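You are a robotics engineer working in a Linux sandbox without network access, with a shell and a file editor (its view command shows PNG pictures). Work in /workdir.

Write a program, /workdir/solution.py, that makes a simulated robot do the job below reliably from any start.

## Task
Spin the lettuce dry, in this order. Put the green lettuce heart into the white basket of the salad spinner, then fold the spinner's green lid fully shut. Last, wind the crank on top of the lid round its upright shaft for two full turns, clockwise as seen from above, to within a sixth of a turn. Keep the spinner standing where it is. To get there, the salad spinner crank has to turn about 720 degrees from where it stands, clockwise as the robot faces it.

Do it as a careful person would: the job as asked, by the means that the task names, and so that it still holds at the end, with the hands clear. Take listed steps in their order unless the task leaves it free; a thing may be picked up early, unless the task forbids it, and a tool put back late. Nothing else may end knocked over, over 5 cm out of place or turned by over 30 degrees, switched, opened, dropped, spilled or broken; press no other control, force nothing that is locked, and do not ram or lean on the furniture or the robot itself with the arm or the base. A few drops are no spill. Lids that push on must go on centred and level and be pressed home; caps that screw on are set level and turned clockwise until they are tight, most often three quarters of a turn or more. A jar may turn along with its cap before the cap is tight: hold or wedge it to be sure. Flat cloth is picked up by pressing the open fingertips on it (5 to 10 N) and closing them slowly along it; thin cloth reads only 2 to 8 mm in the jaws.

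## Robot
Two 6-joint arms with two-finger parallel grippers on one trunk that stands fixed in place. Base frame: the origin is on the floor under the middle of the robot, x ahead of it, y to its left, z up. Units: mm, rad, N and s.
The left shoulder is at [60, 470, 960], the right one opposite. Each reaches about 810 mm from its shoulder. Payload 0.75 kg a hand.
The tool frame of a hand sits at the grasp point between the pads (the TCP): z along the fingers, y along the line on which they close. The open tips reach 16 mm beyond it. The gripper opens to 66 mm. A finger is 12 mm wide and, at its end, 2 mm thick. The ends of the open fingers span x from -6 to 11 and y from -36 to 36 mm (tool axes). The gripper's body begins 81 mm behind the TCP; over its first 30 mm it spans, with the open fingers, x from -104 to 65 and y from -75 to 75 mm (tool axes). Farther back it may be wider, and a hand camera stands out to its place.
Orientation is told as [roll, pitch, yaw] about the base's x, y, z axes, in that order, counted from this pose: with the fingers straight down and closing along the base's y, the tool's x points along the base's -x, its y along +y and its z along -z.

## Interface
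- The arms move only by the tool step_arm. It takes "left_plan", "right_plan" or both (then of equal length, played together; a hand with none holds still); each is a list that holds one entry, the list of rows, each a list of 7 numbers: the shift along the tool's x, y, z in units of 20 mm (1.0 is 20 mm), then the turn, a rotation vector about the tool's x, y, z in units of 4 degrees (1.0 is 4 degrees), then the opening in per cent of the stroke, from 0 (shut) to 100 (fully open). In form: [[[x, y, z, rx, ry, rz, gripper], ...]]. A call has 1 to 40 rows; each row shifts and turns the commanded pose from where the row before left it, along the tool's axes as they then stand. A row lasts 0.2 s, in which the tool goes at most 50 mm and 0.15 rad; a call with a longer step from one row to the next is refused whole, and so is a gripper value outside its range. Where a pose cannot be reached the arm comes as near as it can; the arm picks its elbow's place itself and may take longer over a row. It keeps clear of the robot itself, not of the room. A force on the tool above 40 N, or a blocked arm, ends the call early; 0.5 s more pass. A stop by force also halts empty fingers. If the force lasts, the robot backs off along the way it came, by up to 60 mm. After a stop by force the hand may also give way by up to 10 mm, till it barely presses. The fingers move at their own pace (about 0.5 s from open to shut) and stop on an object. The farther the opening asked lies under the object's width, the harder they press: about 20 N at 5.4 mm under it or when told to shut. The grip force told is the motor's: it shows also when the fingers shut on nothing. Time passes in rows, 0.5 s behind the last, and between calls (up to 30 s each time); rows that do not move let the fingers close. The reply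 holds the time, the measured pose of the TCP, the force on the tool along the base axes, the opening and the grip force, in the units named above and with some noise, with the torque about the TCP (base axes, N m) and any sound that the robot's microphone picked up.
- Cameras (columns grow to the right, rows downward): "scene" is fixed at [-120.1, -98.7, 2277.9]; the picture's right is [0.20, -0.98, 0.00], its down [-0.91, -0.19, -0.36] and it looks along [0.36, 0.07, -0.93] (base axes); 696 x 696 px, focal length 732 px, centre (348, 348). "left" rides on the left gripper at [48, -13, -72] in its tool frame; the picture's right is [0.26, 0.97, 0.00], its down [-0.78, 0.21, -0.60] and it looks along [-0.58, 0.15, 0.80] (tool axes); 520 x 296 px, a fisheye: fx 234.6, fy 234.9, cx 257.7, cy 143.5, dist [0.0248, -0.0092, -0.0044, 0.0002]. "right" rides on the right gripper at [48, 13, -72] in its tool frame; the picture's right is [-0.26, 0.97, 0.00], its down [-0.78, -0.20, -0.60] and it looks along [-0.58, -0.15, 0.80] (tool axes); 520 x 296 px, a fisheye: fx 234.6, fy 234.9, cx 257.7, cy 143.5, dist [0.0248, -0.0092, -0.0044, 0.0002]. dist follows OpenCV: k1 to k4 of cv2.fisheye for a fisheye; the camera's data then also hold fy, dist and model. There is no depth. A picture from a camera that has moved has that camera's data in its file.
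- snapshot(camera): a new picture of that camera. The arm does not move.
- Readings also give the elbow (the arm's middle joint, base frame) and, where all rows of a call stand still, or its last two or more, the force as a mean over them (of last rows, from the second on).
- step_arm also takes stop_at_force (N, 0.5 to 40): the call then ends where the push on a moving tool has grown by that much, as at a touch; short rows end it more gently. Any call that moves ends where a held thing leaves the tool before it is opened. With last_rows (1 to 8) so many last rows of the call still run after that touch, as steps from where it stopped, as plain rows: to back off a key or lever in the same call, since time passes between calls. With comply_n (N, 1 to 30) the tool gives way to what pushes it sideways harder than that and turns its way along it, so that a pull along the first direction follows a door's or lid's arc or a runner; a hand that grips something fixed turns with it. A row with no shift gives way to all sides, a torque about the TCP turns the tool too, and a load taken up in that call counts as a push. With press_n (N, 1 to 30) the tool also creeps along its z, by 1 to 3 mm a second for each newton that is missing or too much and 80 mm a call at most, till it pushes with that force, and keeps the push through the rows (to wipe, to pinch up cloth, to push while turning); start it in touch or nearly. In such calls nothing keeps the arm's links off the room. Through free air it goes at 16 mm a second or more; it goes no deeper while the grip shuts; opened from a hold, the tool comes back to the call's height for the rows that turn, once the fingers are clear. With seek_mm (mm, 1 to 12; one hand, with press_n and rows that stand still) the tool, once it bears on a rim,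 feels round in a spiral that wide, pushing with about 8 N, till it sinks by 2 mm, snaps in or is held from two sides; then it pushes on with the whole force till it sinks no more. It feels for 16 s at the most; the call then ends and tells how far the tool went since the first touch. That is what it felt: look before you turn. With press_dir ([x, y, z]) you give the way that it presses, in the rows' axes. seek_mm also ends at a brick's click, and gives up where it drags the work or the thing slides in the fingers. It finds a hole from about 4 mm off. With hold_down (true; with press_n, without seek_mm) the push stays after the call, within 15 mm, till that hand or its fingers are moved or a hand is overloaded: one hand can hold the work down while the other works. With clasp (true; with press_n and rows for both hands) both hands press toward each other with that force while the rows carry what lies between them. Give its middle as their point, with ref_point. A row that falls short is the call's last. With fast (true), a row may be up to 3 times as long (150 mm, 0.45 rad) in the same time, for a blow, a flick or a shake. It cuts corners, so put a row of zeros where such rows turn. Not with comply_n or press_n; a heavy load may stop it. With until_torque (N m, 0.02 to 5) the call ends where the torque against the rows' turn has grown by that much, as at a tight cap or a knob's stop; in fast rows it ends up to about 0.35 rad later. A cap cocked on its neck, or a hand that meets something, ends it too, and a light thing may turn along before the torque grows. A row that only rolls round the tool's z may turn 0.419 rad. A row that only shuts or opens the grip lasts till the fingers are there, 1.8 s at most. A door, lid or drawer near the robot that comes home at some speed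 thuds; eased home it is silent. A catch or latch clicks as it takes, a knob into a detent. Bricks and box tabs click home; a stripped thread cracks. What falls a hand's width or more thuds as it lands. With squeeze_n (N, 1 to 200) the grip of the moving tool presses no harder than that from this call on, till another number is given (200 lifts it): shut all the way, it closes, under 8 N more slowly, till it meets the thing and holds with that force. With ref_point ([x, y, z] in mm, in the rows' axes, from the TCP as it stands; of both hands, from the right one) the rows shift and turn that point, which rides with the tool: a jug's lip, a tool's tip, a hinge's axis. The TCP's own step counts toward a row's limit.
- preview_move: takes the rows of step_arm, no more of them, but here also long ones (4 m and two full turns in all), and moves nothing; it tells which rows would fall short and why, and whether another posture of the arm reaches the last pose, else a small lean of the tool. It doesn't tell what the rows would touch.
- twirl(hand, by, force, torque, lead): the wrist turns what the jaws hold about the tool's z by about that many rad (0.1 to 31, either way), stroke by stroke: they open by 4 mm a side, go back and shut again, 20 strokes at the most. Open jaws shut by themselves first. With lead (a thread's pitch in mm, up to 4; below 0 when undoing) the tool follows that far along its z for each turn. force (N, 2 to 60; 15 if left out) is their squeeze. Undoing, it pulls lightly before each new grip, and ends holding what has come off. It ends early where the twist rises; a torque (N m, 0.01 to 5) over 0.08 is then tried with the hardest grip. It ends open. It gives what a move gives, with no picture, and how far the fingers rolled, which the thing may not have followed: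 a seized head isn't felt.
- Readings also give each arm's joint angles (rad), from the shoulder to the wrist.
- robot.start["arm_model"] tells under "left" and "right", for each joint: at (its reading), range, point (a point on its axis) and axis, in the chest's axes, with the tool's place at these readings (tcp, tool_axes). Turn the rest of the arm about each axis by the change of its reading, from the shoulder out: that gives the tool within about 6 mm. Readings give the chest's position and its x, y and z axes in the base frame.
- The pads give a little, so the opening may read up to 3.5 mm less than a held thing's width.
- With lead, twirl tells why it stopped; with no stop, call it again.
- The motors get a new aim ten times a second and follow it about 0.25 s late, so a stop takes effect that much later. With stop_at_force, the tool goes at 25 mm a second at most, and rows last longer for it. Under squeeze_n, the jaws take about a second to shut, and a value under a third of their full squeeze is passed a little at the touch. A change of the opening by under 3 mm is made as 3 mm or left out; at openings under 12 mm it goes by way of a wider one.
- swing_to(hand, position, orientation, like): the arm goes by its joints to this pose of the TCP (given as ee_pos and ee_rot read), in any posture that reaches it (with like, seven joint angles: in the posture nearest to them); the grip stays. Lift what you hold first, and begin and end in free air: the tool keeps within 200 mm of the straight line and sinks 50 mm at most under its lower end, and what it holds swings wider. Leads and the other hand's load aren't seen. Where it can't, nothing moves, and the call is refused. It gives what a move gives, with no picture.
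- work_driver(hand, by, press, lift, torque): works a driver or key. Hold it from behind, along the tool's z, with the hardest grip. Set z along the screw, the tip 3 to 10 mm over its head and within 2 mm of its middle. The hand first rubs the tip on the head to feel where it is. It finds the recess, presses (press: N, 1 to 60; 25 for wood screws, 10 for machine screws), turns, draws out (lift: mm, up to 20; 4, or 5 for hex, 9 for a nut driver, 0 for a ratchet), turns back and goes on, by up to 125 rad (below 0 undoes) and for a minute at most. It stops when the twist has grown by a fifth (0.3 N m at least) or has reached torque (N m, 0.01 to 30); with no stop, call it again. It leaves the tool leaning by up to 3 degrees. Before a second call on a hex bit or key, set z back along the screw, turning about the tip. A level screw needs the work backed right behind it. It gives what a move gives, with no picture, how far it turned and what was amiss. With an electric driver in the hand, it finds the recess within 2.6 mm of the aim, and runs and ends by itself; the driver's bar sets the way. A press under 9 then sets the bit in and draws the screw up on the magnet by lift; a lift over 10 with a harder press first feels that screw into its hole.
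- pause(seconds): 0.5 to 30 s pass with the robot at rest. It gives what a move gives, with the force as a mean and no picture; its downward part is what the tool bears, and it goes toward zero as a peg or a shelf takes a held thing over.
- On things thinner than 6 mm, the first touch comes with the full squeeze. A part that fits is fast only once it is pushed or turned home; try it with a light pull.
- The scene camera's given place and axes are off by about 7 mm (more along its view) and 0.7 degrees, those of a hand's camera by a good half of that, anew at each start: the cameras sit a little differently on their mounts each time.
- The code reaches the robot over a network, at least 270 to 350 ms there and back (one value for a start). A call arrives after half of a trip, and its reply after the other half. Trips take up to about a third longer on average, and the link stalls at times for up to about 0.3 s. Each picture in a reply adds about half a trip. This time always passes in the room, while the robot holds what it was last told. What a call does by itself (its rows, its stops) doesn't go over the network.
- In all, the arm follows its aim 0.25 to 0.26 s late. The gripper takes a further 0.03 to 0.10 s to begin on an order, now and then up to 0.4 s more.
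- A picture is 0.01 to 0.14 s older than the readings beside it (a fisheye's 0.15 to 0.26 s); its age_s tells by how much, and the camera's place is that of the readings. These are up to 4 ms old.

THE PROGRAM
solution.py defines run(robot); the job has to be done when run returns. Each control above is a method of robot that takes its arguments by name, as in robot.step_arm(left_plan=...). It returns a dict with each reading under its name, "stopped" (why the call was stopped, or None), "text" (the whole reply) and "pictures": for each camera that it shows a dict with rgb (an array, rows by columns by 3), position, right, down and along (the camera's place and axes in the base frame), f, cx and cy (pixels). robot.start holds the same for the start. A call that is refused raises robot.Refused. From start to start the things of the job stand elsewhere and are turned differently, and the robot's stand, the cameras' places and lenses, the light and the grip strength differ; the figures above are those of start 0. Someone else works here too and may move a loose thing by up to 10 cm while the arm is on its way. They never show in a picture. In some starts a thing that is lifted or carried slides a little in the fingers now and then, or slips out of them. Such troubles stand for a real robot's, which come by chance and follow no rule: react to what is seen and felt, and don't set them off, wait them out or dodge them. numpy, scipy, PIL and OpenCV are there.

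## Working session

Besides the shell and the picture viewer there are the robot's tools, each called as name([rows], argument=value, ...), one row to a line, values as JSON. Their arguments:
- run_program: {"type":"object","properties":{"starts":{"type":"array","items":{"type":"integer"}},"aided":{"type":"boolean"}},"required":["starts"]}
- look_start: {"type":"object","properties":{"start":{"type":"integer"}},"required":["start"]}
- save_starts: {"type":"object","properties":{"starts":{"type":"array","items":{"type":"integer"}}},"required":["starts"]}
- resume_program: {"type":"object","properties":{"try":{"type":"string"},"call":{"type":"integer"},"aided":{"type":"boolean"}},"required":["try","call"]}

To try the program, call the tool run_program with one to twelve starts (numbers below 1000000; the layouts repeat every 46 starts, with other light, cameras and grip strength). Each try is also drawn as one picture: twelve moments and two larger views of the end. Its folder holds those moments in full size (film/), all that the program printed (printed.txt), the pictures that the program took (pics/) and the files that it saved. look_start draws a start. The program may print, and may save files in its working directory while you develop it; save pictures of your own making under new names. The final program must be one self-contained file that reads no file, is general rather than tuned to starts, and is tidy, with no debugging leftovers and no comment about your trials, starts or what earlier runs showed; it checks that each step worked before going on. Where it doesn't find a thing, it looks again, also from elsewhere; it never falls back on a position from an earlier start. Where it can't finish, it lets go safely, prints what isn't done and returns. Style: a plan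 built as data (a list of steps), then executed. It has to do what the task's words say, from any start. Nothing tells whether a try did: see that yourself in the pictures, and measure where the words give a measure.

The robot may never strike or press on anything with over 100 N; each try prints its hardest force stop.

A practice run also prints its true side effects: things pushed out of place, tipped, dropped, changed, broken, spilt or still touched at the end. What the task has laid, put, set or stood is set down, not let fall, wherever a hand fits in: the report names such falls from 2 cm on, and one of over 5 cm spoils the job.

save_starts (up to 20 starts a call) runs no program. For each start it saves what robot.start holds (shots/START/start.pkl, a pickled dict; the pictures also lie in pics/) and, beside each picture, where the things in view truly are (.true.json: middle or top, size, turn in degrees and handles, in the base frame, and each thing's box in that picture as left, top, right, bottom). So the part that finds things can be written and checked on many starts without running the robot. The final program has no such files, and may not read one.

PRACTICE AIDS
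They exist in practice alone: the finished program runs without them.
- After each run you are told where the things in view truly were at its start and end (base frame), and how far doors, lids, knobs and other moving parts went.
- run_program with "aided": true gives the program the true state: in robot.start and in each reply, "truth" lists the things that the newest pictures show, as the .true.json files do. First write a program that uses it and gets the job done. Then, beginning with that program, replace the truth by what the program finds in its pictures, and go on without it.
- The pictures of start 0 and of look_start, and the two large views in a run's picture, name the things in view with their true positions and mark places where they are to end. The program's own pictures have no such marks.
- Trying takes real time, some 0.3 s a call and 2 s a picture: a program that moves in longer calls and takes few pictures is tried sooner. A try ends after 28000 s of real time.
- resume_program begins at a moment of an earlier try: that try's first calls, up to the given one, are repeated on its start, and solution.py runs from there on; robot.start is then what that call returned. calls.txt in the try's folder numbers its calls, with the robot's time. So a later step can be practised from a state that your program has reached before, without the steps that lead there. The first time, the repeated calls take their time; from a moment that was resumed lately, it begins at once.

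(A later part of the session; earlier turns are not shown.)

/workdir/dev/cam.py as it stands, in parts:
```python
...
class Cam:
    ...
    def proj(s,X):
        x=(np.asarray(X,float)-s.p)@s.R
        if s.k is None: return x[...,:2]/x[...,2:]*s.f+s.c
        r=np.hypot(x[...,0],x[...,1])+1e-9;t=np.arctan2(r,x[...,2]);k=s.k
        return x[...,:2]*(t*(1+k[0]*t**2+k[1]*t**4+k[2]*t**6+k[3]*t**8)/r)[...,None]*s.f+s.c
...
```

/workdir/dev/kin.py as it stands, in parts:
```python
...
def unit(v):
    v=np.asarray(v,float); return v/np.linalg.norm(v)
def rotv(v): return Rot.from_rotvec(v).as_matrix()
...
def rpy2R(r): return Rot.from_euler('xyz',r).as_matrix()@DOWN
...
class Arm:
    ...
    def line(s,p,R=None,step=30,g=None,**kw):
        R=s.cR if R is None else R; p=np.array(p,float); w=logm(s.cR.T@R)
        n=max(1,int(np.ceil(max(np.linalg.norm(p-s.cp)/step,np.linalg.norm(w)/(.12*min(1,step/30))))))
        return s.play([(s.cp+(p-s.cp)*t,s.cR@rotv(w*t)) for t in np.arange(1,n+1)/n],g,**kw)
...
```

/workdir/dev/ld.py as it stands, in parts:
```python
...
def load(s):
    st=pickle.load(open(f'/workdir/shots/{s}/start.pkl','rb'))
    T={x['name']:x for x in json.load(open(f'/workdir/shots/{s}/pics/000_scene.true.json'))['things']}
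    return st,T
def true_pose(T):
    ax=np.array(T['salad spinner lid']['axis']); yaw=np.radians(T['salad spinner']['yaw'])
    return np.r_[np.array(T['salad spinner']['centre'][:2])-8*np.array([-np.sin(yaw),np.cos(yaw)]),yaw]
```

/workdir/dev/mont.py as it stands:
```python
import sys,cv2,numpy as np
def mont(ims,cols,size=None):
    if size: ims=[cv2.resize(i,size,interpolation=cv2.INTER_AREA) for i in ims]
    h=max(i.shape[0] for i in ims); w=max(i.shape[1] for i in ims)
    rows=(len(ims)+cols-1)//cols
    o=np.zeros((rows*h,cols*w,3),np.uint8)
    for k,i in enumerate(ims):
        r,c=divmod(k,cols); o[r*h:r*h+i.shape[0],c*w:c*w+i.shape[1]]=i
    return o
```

View /workdir/dev/m0.jpg

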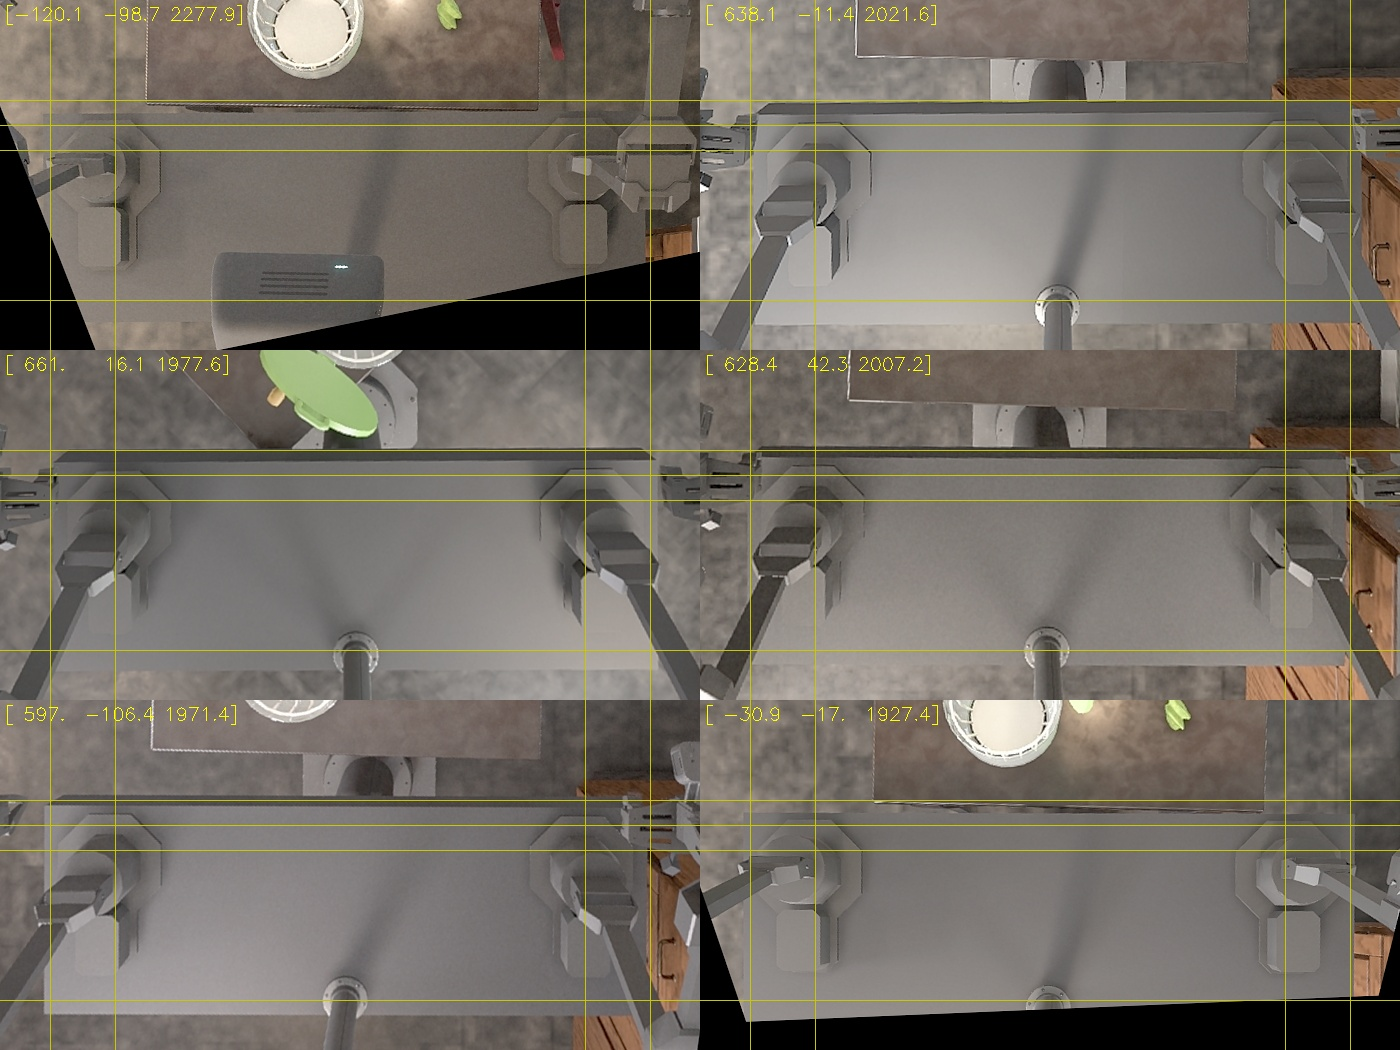

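```bash
cd /workdir; python3 - <<'E'
import sys; sys.path.insert(0,'dev')
from mont import *; from cam import *; from ld import *; from kin import *
ims=[]
for s in range(12):
    st,T=load(s)
    for side in('left','right'):
        c=Cam(st['pictures'][side]); p=np.array(st[side+'_ee_pos']);R=rpy2R(st[side+'_ee_rot'])
        print(s,side,(R.T@(c.p-p)).round(1),(R.T@c.R[:,2]).round(2),c.f,c.c,c.k,c.rgb.shape) if s<5 else 0
        if side=='left':
            i=cv2.resize(c.rgb[...,::-1],None,fx=2,fy=2,interpolation=cv2.INTER_CUBIC); i=(255*(i/255.)**.6).astype(np.uint8)
            for y in(-33,33):
              for z,col in((16,(0,255,255)),(0,(255,255,0))):
                u=c.proj(p+R@[2,y,z]); cv2.circle(i,(int(u[0]*2),int(u[1]*2)),3,col,1)
            ims.append(i[110:340,270:760])
cv2.imwrite('dev/m0.jpg',mont(ims,3))
E
```

```text
0 left [ 49.4 -12.1 -71.8] [-0.58  0.15  0.8 ] [234.6 234.9] [257.7 143.5] [ 0.0248 -0.0092 -0.0044  0.0002] (296, 520, 3)
0 right [ 47.6  13.5 -71.7] [-0.58 -0.15  0.8 ] [234.6 234.9] [257.7 143.5] [ 0.0248 -0.0092 -0.0044  0.0002] (296, 520, 3)
1 left [ 48.9 -11.8 -71.7] [-0.58  0.15  0.8 ] [234.6 234.9] [257.7 143.5] [ 0.0248 -0.0092 -0.0044  0.0002] (296, 520, 3)
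1 right [ 47.2  13.3 -71.9] [-0.58 -0.15  0.8 ] [234.6 234.9] [257.7 143.5] [ 0.0248 -0.0092 -0.0044  0.0002] (296, 520, 3)
2 left [ 47.4 -13.4 -71.5] [-0.58  0.15  0.8 ] [234.6 234.9] [257.7 143.5] [ 0.0248 -0.0092 -0.0044  0.0002] (296, 520, 3)
2 right [ 49.3  12.4 -71.8] [-0.58 -0.15  0.8 ] [234.6 234.9] [257.7 143.5] [ 0.0248 -0.0092 -0.0044  0.0002] (296, 520, 3)
3 left [ 47.2 -13.3 -71.8] [-0.58  0.15  0.8 ] [234.6 234.9] [257.7 143.5] [ 0.0248 -0.0092 -0.0044  0.0002] (296, 520, 3)
3 right [ 49.   11.9 -71.8] [-0.58 -0.15  0.8 ] [234.6 234.9] [257.7 143.5] [ 0.0248 -0.0092 -0.0044  0.0002] (296, 520, 3)
4 left [ 46.9 -13.  -69.6] [-0.58  0.15  0.8 ] [234.6 234.9] [257.7 143.5] [ 0.0248 -0.0092 -0.0044  0.0002] (296, 520, 3)
4 right [ 49.3  13.4 -71.9] [-0.58 -0.15  0.8 ] [234.6 234.9] [257.7 143.5] [ 0.0248 -0.0092 -0.0044  0.0002] (296, 520, 3)
```

View /workdir/dev/m0.jpg

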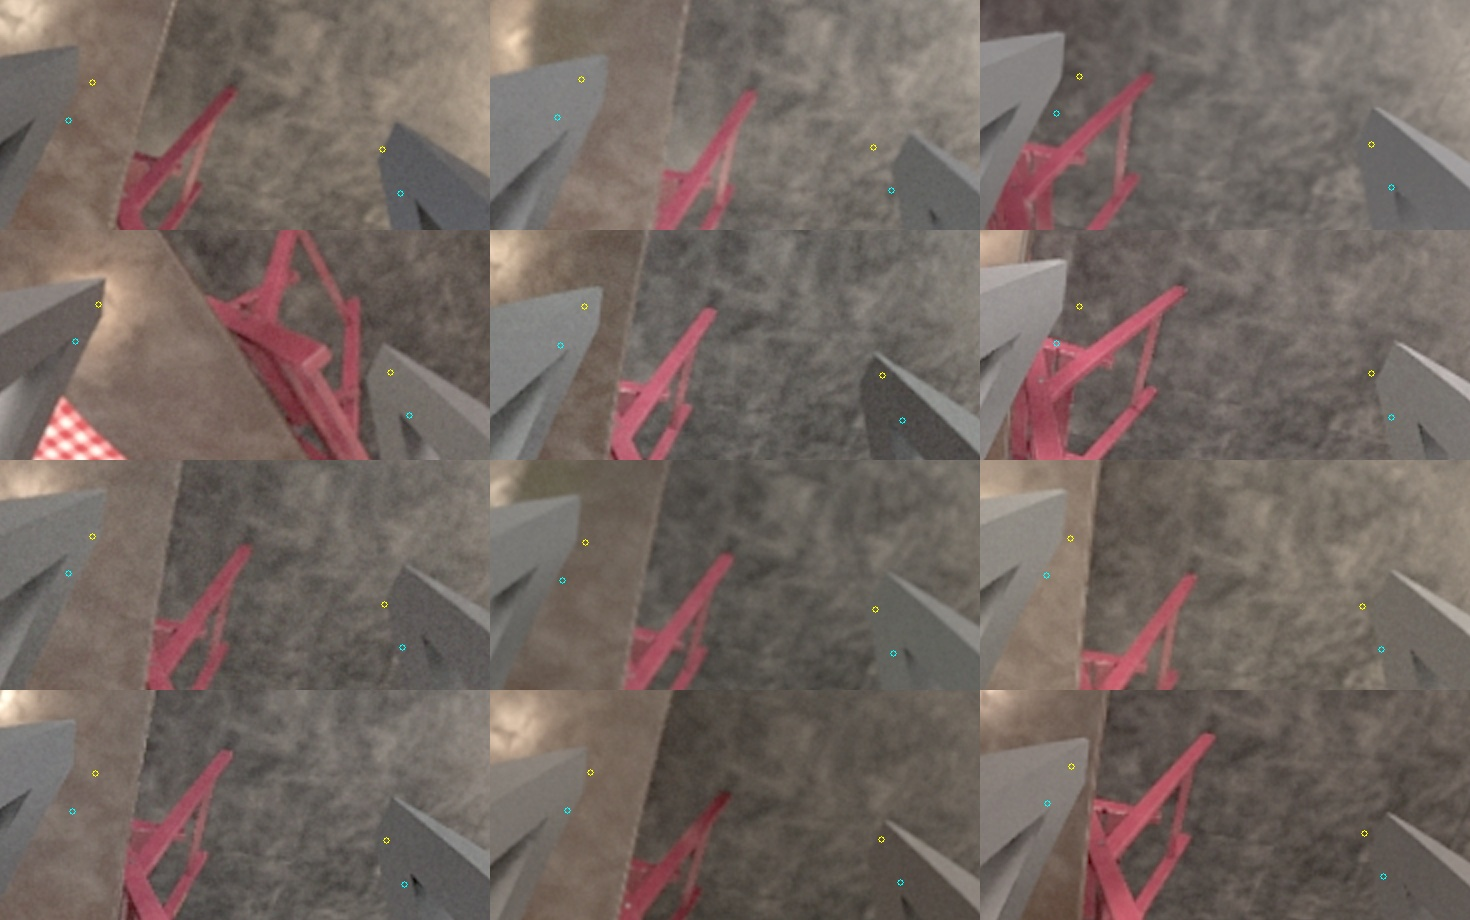

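```bash
cd /workdir; python3 - <<'E'
import sys; sys.path.insert(0,'dev')
from mont import *; from cam import *; from ld import *; from kin import *
def rect(c,O,ex,ey,xr,yr,k=2.,g=25):
    xx,yy=np.meshgrid(np.arange(*xr,1/k),np.arange(yr[1],yr[0],-1/k))
    uv=c.proj(O+xx[...,None]*ex+yy[...,None]*ey).astype(np.float32)
    i=cv2.remap(c.rgb[...,::-1],uv[...,0],uv[...,1],cv2.INTER_CUBIC)
    for x in range(xr[0],xr[1],g):
        X=int((x-xr[0])*k); cv2.line(i,(X,0),(X,2000),(255,80,0),1);cv2.putText(i,str(x),(X,12),0,.4,(0,255,255))
    for y in range(yr[0],yr[1],g):
        Y=int((yr[1]-y)*k); cv2.line(i,(0,Y),(2000,Y),(255,80,0),1);cv2.putText(i,str(y),(0,Y),0,.4,(0,255,255))
    return i
ims=[]
for s in(15,16):
    st,T=load(s); c=Cam(st['pictures']['scene']); x,y,yaw=true_pose(T); S=rotv([0,0,yaw])
    ims.append(rect(c,np.array([x,y,862]),S[:,0],S[:,1],(-150,150),(-150,150)))
st,T=load(6); c=Cam(st['pictures']['scene']); x,y,yaw=true_pose(T); S=rotv([0,0,yaw])
ims.append(rect(c,np.array([x,y,997]),S[:,0],S[:,1],(-25,75),(110,210),6,10))
L=pickle.load(open('runs/004_start0/log.pkl','rb'))
st,T=load(0);x,y,yaw=true_pose(T); S=rotv([0,0,yaw]); th=np.radians(95); u=-S[:,1]*np.cos(th)+S[:,2]*np.sin(th)
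for k in(1,4):
    c=Cam(L[k][1]['pictures']['left']); ims.append(rect(c,np.array([x,y,874])+113*S[:,1],S[:,0],u,(-150,150),(0,300)))
c=Cam(L[10][1]['pictures']['right']); d=unit(np.r_[[x,y]-c.p[:2],0]); ims.append(rect(c,np.array([x,y,750]),np.cross(d,[0,0,1]),S[:,2],(-150,150),(-100,200)))
cv2.imwrite('dev/m0.jpg',mont(ims,3))
E
```

```text
(no output)
```

View /workdir/dev/m0.jpg

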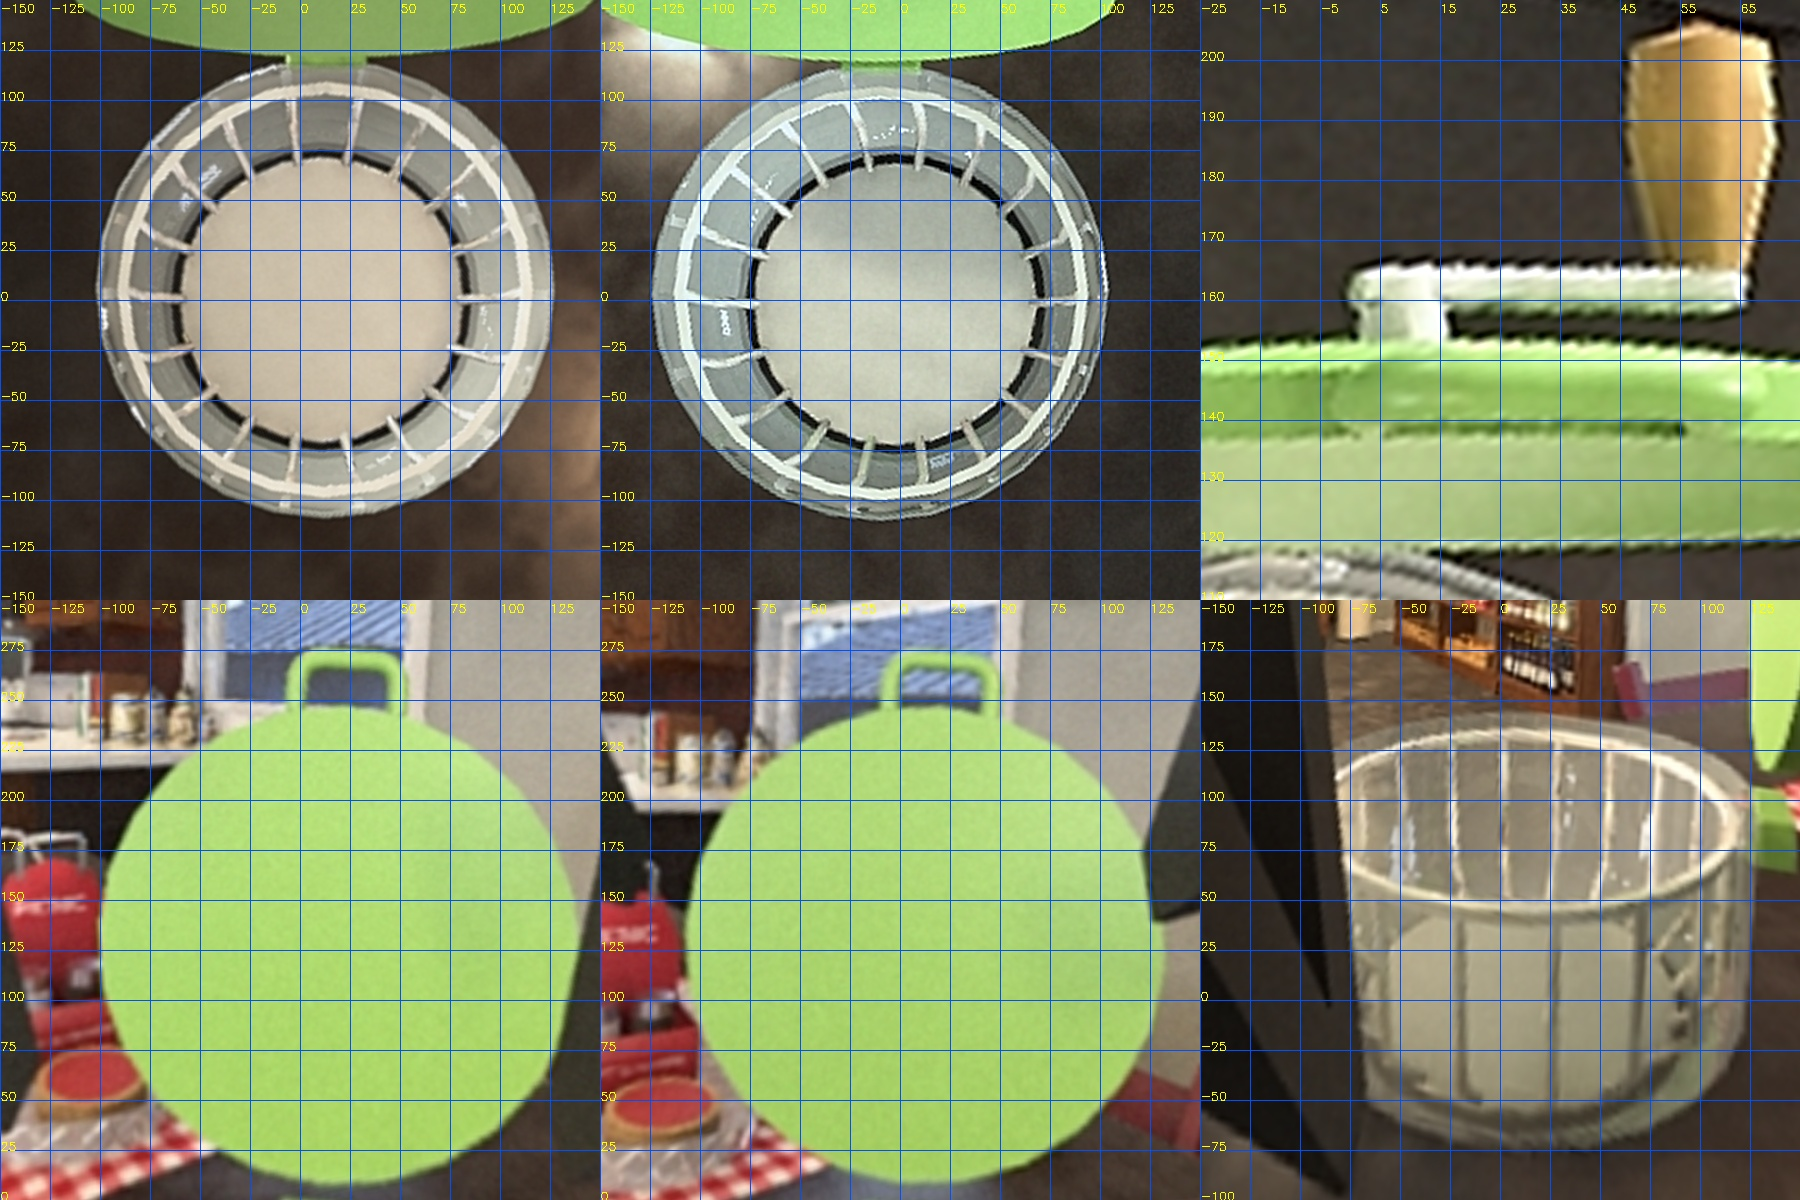

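```bash
cd /workdir; mkdir -p src; cat > src/a_geometry.py <<'E'
"""Put the lettuce into the salad spinner, fold the lid shut and wind the crank two turns.

The scene camera finds the things, the hand cameras refine their places just before each grip, and
every hand pose is chosen by searching for reach and clearance. Units: mm, rad, N; base frame.
"""
from collections import namedtuple
from dataclasses import dataclass, replace

import cv2
import numpy as np
from scipy import ndimage
from scipy.spatial.transform import Rotation

# The salad spinner. Its own frame has the origin under the bowl's middle and +y toward the hinge.
TABLE_Z = 750.0
BOWL_R, BOWL_FOOT_R, BOWL_TOP = 114.0, 104.0, 862.0
RING_R, RING_Z = 100.0, 855.0
FLOOR_R, FLOOR_Z = 76.0, 760.0
HINGE_Y, HINGE_Z = 125.0, 874.0
LID_OPEN = np.radians(95)
# Parts of the lid, from its middle: x along the hinge, y toward the hinge, z out of the top face.
LID_R, LID_UNDER, LID_TOP = 118.0, -12.0, 1.0
BAR_Y, BAR_Z, BAR_HALF, BAR_R = -140.0, -8.0, 25.0, 5.0
CRANK_R, KNOB_R, KNOB_FOOT, KNOB_WAIST, KNOB_TOP = 50.0, 12.0, 30.0, 52.0, 69.0
LETTUCE_Z, LETTUCE_HALF, LETTUCE_R = 768.0, 38.0, 18.0

# The robot.
UPPER_ARM, FOREARM, HAND, STROKE = 305.9, 300.0, 200.0, 66.0
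PLATE_FRONT, PLATE_TOP = 182.0, 835.0
JOINT_LOW = np.array([-2.0, -1.2, 0.30, -2.8, 0.25, -2.9])
JOINT_HIGH = np.array([2.0, 1.35, 2.70, 2.8, 2.10, 2.9])
FINGERS_DOWN = np.diag([-1.0, 1.0, -1.0])
UP = np.array([0.0, 0.0, 1.0])


class Trouble(Exception):
    """A step did not work out."""


# ---------------------------------------------------------------- geometry

def turn(axis, angle):
    """Rotation matrices about axis 0, 1 or 2 for an array of angles."""
    angle = np.asarray(angle, float)
    i, j = (axis + 1) % 3, (axis + 2) % 3
    m = np.zeros(angle.shape + (3, 3))
    m[..., axis, axis] = 1
    m[..., i, i] = m[..., j, j] = np.cos(angle)
    m[..., j, i] = np.sin(angle)
    m[..., i, j] = -m[..., j, i]
    return m


def from_rotvec(v):
    return Rotation.from_rotvec(v).as_matrix()


def to_rotvec(m):
    return Rotation.from_matrix(m).as_rotvec()


def rotated(m, v):
    return (m @ np.asarray(v, float)[..., None])[..., 0]


def length(v):
    return np.linalg.norm(v, axis=-1)


def unit(v):
    return v / (length(v)[..., None] + 1e-12)


def wrapped(angle):
    return (angle + np.pi) % (2 * np.pi) - np.pi


def xyz(x, y, z):
    return np.stack(np.broadcast_arrays(x, y, z), -1).astype(float)


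def circle(radius, z, angles):
    return xyz(radius * np.cos(angles), radius * np.sin(angles), z)


def grid(*axes):
    """All combinations of the values, as one flat array for each axis."""
    return [a.ravel() for a in np.meshgrid(*axes, indexing="ij")]


def leaning(toward, tilt, yaw):
    """Tool axes turned by yaw, then with the fingers leant from straight down toward a bearing."""
    return turn(2, toward) @ turn(1, -tilt) @ turn(2, yaw - toward) @ FINGERS_DOWN


def corner_distance(a, b):
    """Signed distance to the quadrant in which a and b are both negative."""
    return np.hypot(np.maximum(a, 0), np.maximum(b, 0)) + np.minimum(np.maximum(a, b), 0)


def rod_distance(points, a, b):
    a, d = np.asarray(a, float), np.subtract(b, a)
    along = np.clip((points - a) @ d / (d @ d), 0, 1)
    return length(points - a - along[..., None] * d)


@dataclass(frozen=True)
class Spinner:
    """Where the spinner stands, how far its lid is open and which way the crank points on the lid."""
    at: np.ndarray
    yaw: float
    lid: float = LID_OPEN
    crank: float = 0.0

    def body_points(self, local):
        return local @ turn(2, self.yaw).T + self.at

    def lid_frame(self):
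        axes = turn(2, self.yaw) @ turn(0, -self.lid)
        return self.body_points(xyz(0, HINGE_Y, HINGE_Z)) - HINGE_Y * axes[:, 1], axes

    def lid_points(self, local):
        origin, axes = self.lid_frame()
        return local @ axes.T + origin

    def bar(self):
        return self.lid_points(xyz(0, BAR_Y, BAR_Z))

    def knob(self, height=KNOB_WAIST):
        return self.lid_points(circle(CRANK_R, height, self.crank))

    def distance(self, points, skip=()):
        """Signed distance from the points to the spinner, without the parts named in skip."""
        own = points - self.at
        r, z = np.hypot(own[..., 0], own[..., 1]), own[..., 2]
        d = corner_distance(np.abs(r - 105) - 10, z - BOWL_TOP)
        origin, axes = self.lid_frame()
        own = (points - origin) @ axes
        r, z = np.hypot(own[..., 0], own[..., 1]), own[..., 2]
        half = (LID_TOP - LID_UNDER) / 2
        d = np.minimum(d, corner_distance(r - LID_R, np.abs(z - LID_UNDER - half) - half))
        if "handle" not in skip:
            loop = rod_distance(own, (-BAR_HALF, BAR_Y + 5, BAR_Z), (BAR_HALF, BAR_Y + 5, BAR_Z))
            d = np.minimum(d, loop - 2 * BAR_R)
        if "crank" not in skip:
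            foot, top = (circle(CRANK_R, h, self.crank) for h in (KNOB_FOOT, KNOB_TOP - 8))
            d = np.minimum(d, rod_distance(own, foot, top) - KNOB_R)
            d = np.minimum(d, rod_distance(own, (0, 0, 20), foot - 8 * UP) - 9)
        return d


# ---------------------------------------------------------------- the arm's kinematics and shape

def arm_frames(shoulder, q):
    """Elbow, wrist, TCP and tool axes for joint angles (base, shoulder, elbow, three of the wrist)."""
    upper = turn(2, q[..., 0]) @ turn(1, q[..., 1])
    fore = upper @ turn(1, q[..., 2])
    axes = fore @ turn(2, q[..., 3]) @ turn(1, q[..., 4]) @ turn(2, q[..., 5])
    elbow = shoulder + UPPER_ARM * upper[..., 2]
    wrist = elbow + FOREARM * fore[..., 2]
    return elbow, wrist, wrist + HAND * axes[..., 2], axes


def arm_joints(shoulder, tcp, axes):
    """Joint angles for tool poses, elbow up. Out of reach gives a straight elbow."""
    w = tcp - HAND * axes[..., 2] - shoulder
    out = np.hypot(w[..., 0], w[..., 1])
    base = np.arctan2(w[..., 1], w[..., 0])
    cosine = (length(w) ** 2 - UPPER_ARM ** 2 - FOREARM ** 2) / (2 * UPPER_ARM * FOREARM)
    elbow = np.arccos(np.clip(cosine, -1, 1))
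    lift = np.arctan2(out, w[..., 2]) - np.arctan2(FOREARM * np.sin(elbow), UPPER_ARM + FOREARM * np.cos(elbow))
    m = np.swapaxes(turn(2, base) @ turn(1, lift + elbow), -1, -2) @ axes
    return np.stack([base, lift, elbow, np.arctan2(m[..., 1, 2], m[..., 0, 2]),
                     np.arccos(np.clip(m[..., 2, 2], -1, 1)), np.arctan2(m[..., 2, 1], -m[..., 2, 0])], -1)


def joint_slack(q):
    return np.minimum(q - JOINT_LOW, JOINT_HIGH - q).min(-1)


def hand_balls(camera_y, gap, fingers=True):
    """The gripper as balls (x, y, z, radius) in its tool frame."""
    balls = [(x, y, -81, 17) for x in (-25, -2) for y in (-60, -30, 0, 30, 60)]
    balls += [(-15, 0, -112, 32), (-55, 0, -120, 18), (-90, 0, -112, 32), (48, camera_y, -76, 18),
              (26, camera_y, -80, 12), (0, 0, -150, 33), (0, 0, -176, 33)]
    finger = [(-12, 15, -42, 13), (13, 15, -42, 13), (-10, 15, -60, 13), (8, 15, -60, 13)]
    if fingers:
        finger += [(2, 1, 12, 4), (2, 4, 1, 7), (-3, 8, -12, 8), (6, 8, -12, 8), (-7, 12, -26, 10), (9, 12, -26, 10)]
    balls += [(x, side * (gap / 2 + y), z, r) for side in (-1, 1) for x, y, z, r in finger]
    return np.array(balls, float)


def arm_balls(shoulder, q, hand):
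    """Middles and radii of balls that cover the arm and the given hand."""
    elbow, wrist, tcp, axes = arm_frames(shoulder, q)
    along = np.linspace(0, 1, 9)[:, None]
    middles = [tcp[..., None, :] + hand[:, :3] @ np.swapaxes(axes, -1, -2),
               wrist[..., None, :] + along * (elbow - wrist)[..., None, :],
               elbow[..., None, :] + along[1:5] * (shoulder - elbow)[..., None, :]]
    radii = np.r_[hand[:, 3], 40, 44, 42, 36, 32, 32, 32, 38, 46, 42, 38, 38, 38]
    return np.concatenate(middles, -2), radii


def clearance(shoulder, q, hand, spinner, skip=(), balls=()):
    """Least distance from the arm to the table, the base plate, the spinner and the given balls."""
    middles, radii = arm_balls(shoulder, q, hand)
    d = corner_distance(middles[..., 0] - PLATE_FRONT, middles[..., 2] - PLATE_TOP) - 8
    if "table" not in skip:
        d = np.minimum(d, middles[..., 2] - TABLE_Z)
    if spinner is not None:
        d = np.minimum(d, spinner.distance(middles, skip))
    for ball in balls:
        d = np.minimum(d, length(middles - ball[:3]) - ball[3])
    return (d - radii).min(-1)
E
cat > dev/feas.py <<'E'
import sys,time; sys.path[:0]=['/workdir/src','/workdir/dev']
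from a_geometry import *; from ld import *
SH={'left':np.array([60,470,960.]),'right':np.array([60,-470,960.])}
def place(side,sp,drop,held):
    sh=SH[side]; az=np.arctan2(*(sp.at-sh)[1::-1]); rng=np.random.default_rng(0); N=6000
    R=leaning(az+rng.uniform(-1.6,1.6,N),rng.uniform(0,1.0,N),rng.uniform(-np.pi,np.pi,N))
    off=circle(30*np.sqrt(rng.random(N)),0,rng.uniform(0,6.3,N))
    low=((R[:,2,:]@held[:,:3].T)-held[:,3]).min(1)
    p=sp.at+off-R@held[:,:3].mean(0); p[:,2]=FLOOR_Z+drop-low
    q=arm_joints(sh,p,R); ok=joint_slack(q)>0
    if not ok.any(): return -99,0
    c=clearance(sh,q[ok],hand_balls(-13 if side=='left' else 13,46),sp,('table',)); i=c.argmax()
    return round(c[i]),round(np.degrees(np.arccos(-R[ok][i][2,2])))
flat=np.array([(x,0,8,18) for x in(-20,0,20)],float)
endon=np.array([(0,0,z,18) for z in(-2,18,38)],float)
def lid(side,sp):
    sh=SH[side]; rng=np.random.default_rng(0); N=6000; r=np.radians
    psi0=rng.uniform(r(-60),r(100),N); psi1=rng.uniform(r(-20),r(125),N); ph0=rng.uniform(-1,1,N); ph1=np.clip(ph0+rng.uniform(-.5,.5,N),-1,1); fl=rng.integers(0,2,N)*np.pi
    c=np.full(N,99.);ok=np.ones(N,bool); B=np.array([[1,0,0],[0,0,1],[0,-1,0.]])
    for t in np.linspace(0,1,7):
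        s=replace(sp,lid=LID_OPEN*(1-t)); R=s.lid_frame()[1]@turn(0,-(psi0+(psi1-psi0)*t))@B@turn(1,ph0+(ph1-ph0)*t)@turn(2,fl)
        q=arm_joints(sh,s.bar()-4*R[...,2],R); ok&=joint_slack(q)>0
        c[ok]=np.minimum(c[ok],clearance(sh,q[ok],hand_balls(-13 if side=='left' else 13,12,False),s,('handle',)))
    if not ok.any(): return None
    sc=np.where(ok,np.minimum(c,25)-8*abs(psi1-psi0)-10*abs(ph1-ph0)-8*np.maximum(abs(ph0),abs(ph1))**2,-999); i=sc.argmax()
    return round(c[i]),[round(np.degrees(v[i])) for v in(psi0,psi1,ph0,ph1)],round(sc[i])
if __name__=='__main__':
  for s in range(36):
    st,T=load(s); x,y,yaw=true_pose(T); sp=Spinner(np.array([x,y,0]),yaw)
    print(s,(round(x),round(y),round(np.degrees(yaw))),'R',place('right',sp,3,flat),place('right',sp,15,flat),'L',place('left',sp,3,flat),place('left',sp,3,endon),'lidL',lid('left',sp),'lidR',lid('right',sp))
E
time python3 dev/feas.py
```

```text
0 (369, 73, -135) R (19, 15) (21, 15) L (19, 18) (32, 4) lidL (27, [-55, 17, 16, 26], 12) lidR (17, [67, 66, -29, -41], 11)
1 (561, 69, -2) R (-14, 51) (-14, 51) L (14, 34) (16, 16) lidL (-8, [71, 116, 31, 41], -20) lidR None
2 (398, -101, -26) R (19, 18) (24, 14) L (12, 34) (11, 28) lidL (-12, [54, 122, 22, 48], -31) lidR (34, [-52, 4, -1, -1], 17)
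3 (484, -9, 56) R (16, 20) (21, 18) L (-9, 52) (-14, 33) lidL None lidR (25, [46, 50, 43, 40], 20)
4 (458, 60, 100) R (5, 44) (8, 44) L (20, 18) (29, 14) lidL (12, [89, 105, -14, -16], 9) lidR None
5 (448, -75, 11) R (19, 15) (24, 10) L (-9, 48) (-11, 54) lidL None lidR (24, [-29, -17, 47, 42], 16)
6 (447, 48, 101) R (7, 39) (8, 44) L (20, 18) (31, 4) lidL (12, [89, 105, -14, -16], 9) lidR None
7 (531, 71, -15) R (1, 51) (3, 51) L (20, 18) (30, 11) lidL (7, [86, 91, 41, 37], 2) lidR None
8 (347, 6, 174) R (4, 47) (5, 47) L (19, 13) (31, 8) lidL (26, [-57, -10, -10, 2], 16) lidR (5, [90, 119, -9, -12], 0)
9 (301, -24, -167) R (17, 28) (17, 28) L (19, 13) (32, 7) lidL (8, [-60, 95, -9, -33], -21) lidR (18, [88, 88, -1, -20], 14)
10 (323, -4, -175) R (10, 31) (10, 31) L (19, 17) (32, 3) lidL (26, [-57, -10, -10, 2], 16) lidR (12, [89, 105, -14, -16], 9)
11 (361, 13, -70) R (18, 17) (23, 10) L (20, 13) (32, 4) lidL (19, [49, 60, 48, 43], 11) lidR (32, [-57, 50, -24, -9], 6)
12 (449, 139, -127) R (-9, 54) (-4, 51) L (20, 18) (32, 11) lidL (31, [-53, 4, 27, 27], 15) lidR None
13 (392, 105, 75) R (16, 33) (17, 33) L (12, 35) (12, 12) lidL (16, [99, 105, 13, 5], 13) lidR (7, [79, 79, 34, 48], -1)
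14 (368, 70, -175) R (9, 38) (9, 38) L (19, 18) (32, 8) lidL (28, [-52, 3, -8, -10], 17) lidR None
15 (441, -90, -3) R (19, 15) (23, 8) L (3, 45) (-3, 45) lidL None lidR (35, [-53, 1, 26, 24], 15)
16 (442, 100, -159) R (6, 38) (8, 37) L (19, 18) (32, 6) lidL (26, [-57, -10, -10, 2], 16) lidR None
17 (466, 106, -43) R (0, 46) (4, 50) L (20, 18) (33, 9) lidL (35, [16, 18, 35, 35], 22) lidR None
18 (371, 31, 179) R (4, 38) (7, 36) L (19, 16) (32, 8) lidL (25, [-48, -12, -24, -24], 18) lidR (1, [42, 123, -29, -15], -15)
19 (362, 3, -159) R (19, 17) (22, 18) L (20, 13) (32, 8) lidL None lidR (12, [89, 105, -14, -16], 9)
20 (402, -29, 23) R (20, 17) (24, 11) L (-12, 57) (-11, 55) lidL None lidR (24, [-29, -17, 47, 42], 16)
21 (438, 20, 58) R (18, 18) (22, 10) L (-2, 50) (-3, 49) lidL None lidR (28, [39, 42, 41, 41], 20)
22 (350, 42, -78) R (19, 15) (24, 10) L (19, 13) (32, 4) lidL (26, [-20, 51, 29, 23], 12) lidR (24, [-57, 47, -38, -18], 3)
23 (390, 60, -38) R (18, 22) (23, 22) L (20, 18) (32, 4) lidL (28, [71, 71, 5, 15], 23) lidR None
24 (478, 114, 75) R (-3, 51) (3, 54) L (2, 49) (2, 21) lidL (9, [99, 117, 11, -3], 4) lidR None
25 (343, 86, -92) R (19, 15) (22, 15) L (19, 16) (32, 4) lidL (32, [-37, 51, 6, 3], 12) lidR (24, [-57, 47, -38, -18], 3)
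26 (393, -24, -52) R (20, 17) (23, 14) L (20, 13) (32, 4) lidL (22, [28, 55, 42, 41], 14) lidR None
27 (365, -68, -97) R (20, 17) (24, 11) L (20, 13) (29, 14) lidL (24, [-59, 58, 41, 32], 2) lidR (32, [-29, 51, -21, 0], 9)
28 (426, 106, -144) R (11, 35) (11, 35) L (20, 18) (32, 6) lidL (30, [-56, -7, 12, 17], 17) lidR (-6, [70, 101, -48, -57], -19)
29 (438, 55, 87) R (13, 22) (15, 20) L (15, 21) (21, 18) lidL (11, [97, 105, -8, -18], 8) lidR (-8, [66, 109, 43, 47], -20)
30 (393, 89, -161) R (11, 27) (14, 27) L (20, 18) (31, 6) lidL (30, [-56, -7, 12, 17], 17) lidR (-13, [46, 124, -35, -50], -33)
31 (553, 29, 142) R (-22, 57) (-19, 48) L (13, 34) (18, 26) lidL (26, [-44, 9, -47, -47], 12) lidR None
32 (392, 78, 95) R (15, 20) (15, 20) L (19, 18) (31, 4) lidL (22, [75, 93, -8, -5], 19) lidR (-8, [71, 116, 31, 41], -20)
33 (405, 35, -91) R (18, 18) (24, 11) L (19, 18) (32, 4) lidL (35, [-59, 58, 8, 12], 8) lidR (24, [-57, 47, -38, -18], 3)
34 (384, 16, -69) R (19, 17) (23, 8) L (19, 16) (32, 4) lidL (25, [23, 55, 56, 34], 9) lidR (23, [-60, 81, -33, -16], -2)
35 (436, 60, 75) R (15, 31) (17, 31) L (9, 46) (9, 17) lidL (9, [99, 117, 11, -3], 4) lidR (2, [100, 108, 34, 33], -3)
real	0m9.536s
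user	0m8.590s
sys	0m1.017s
```

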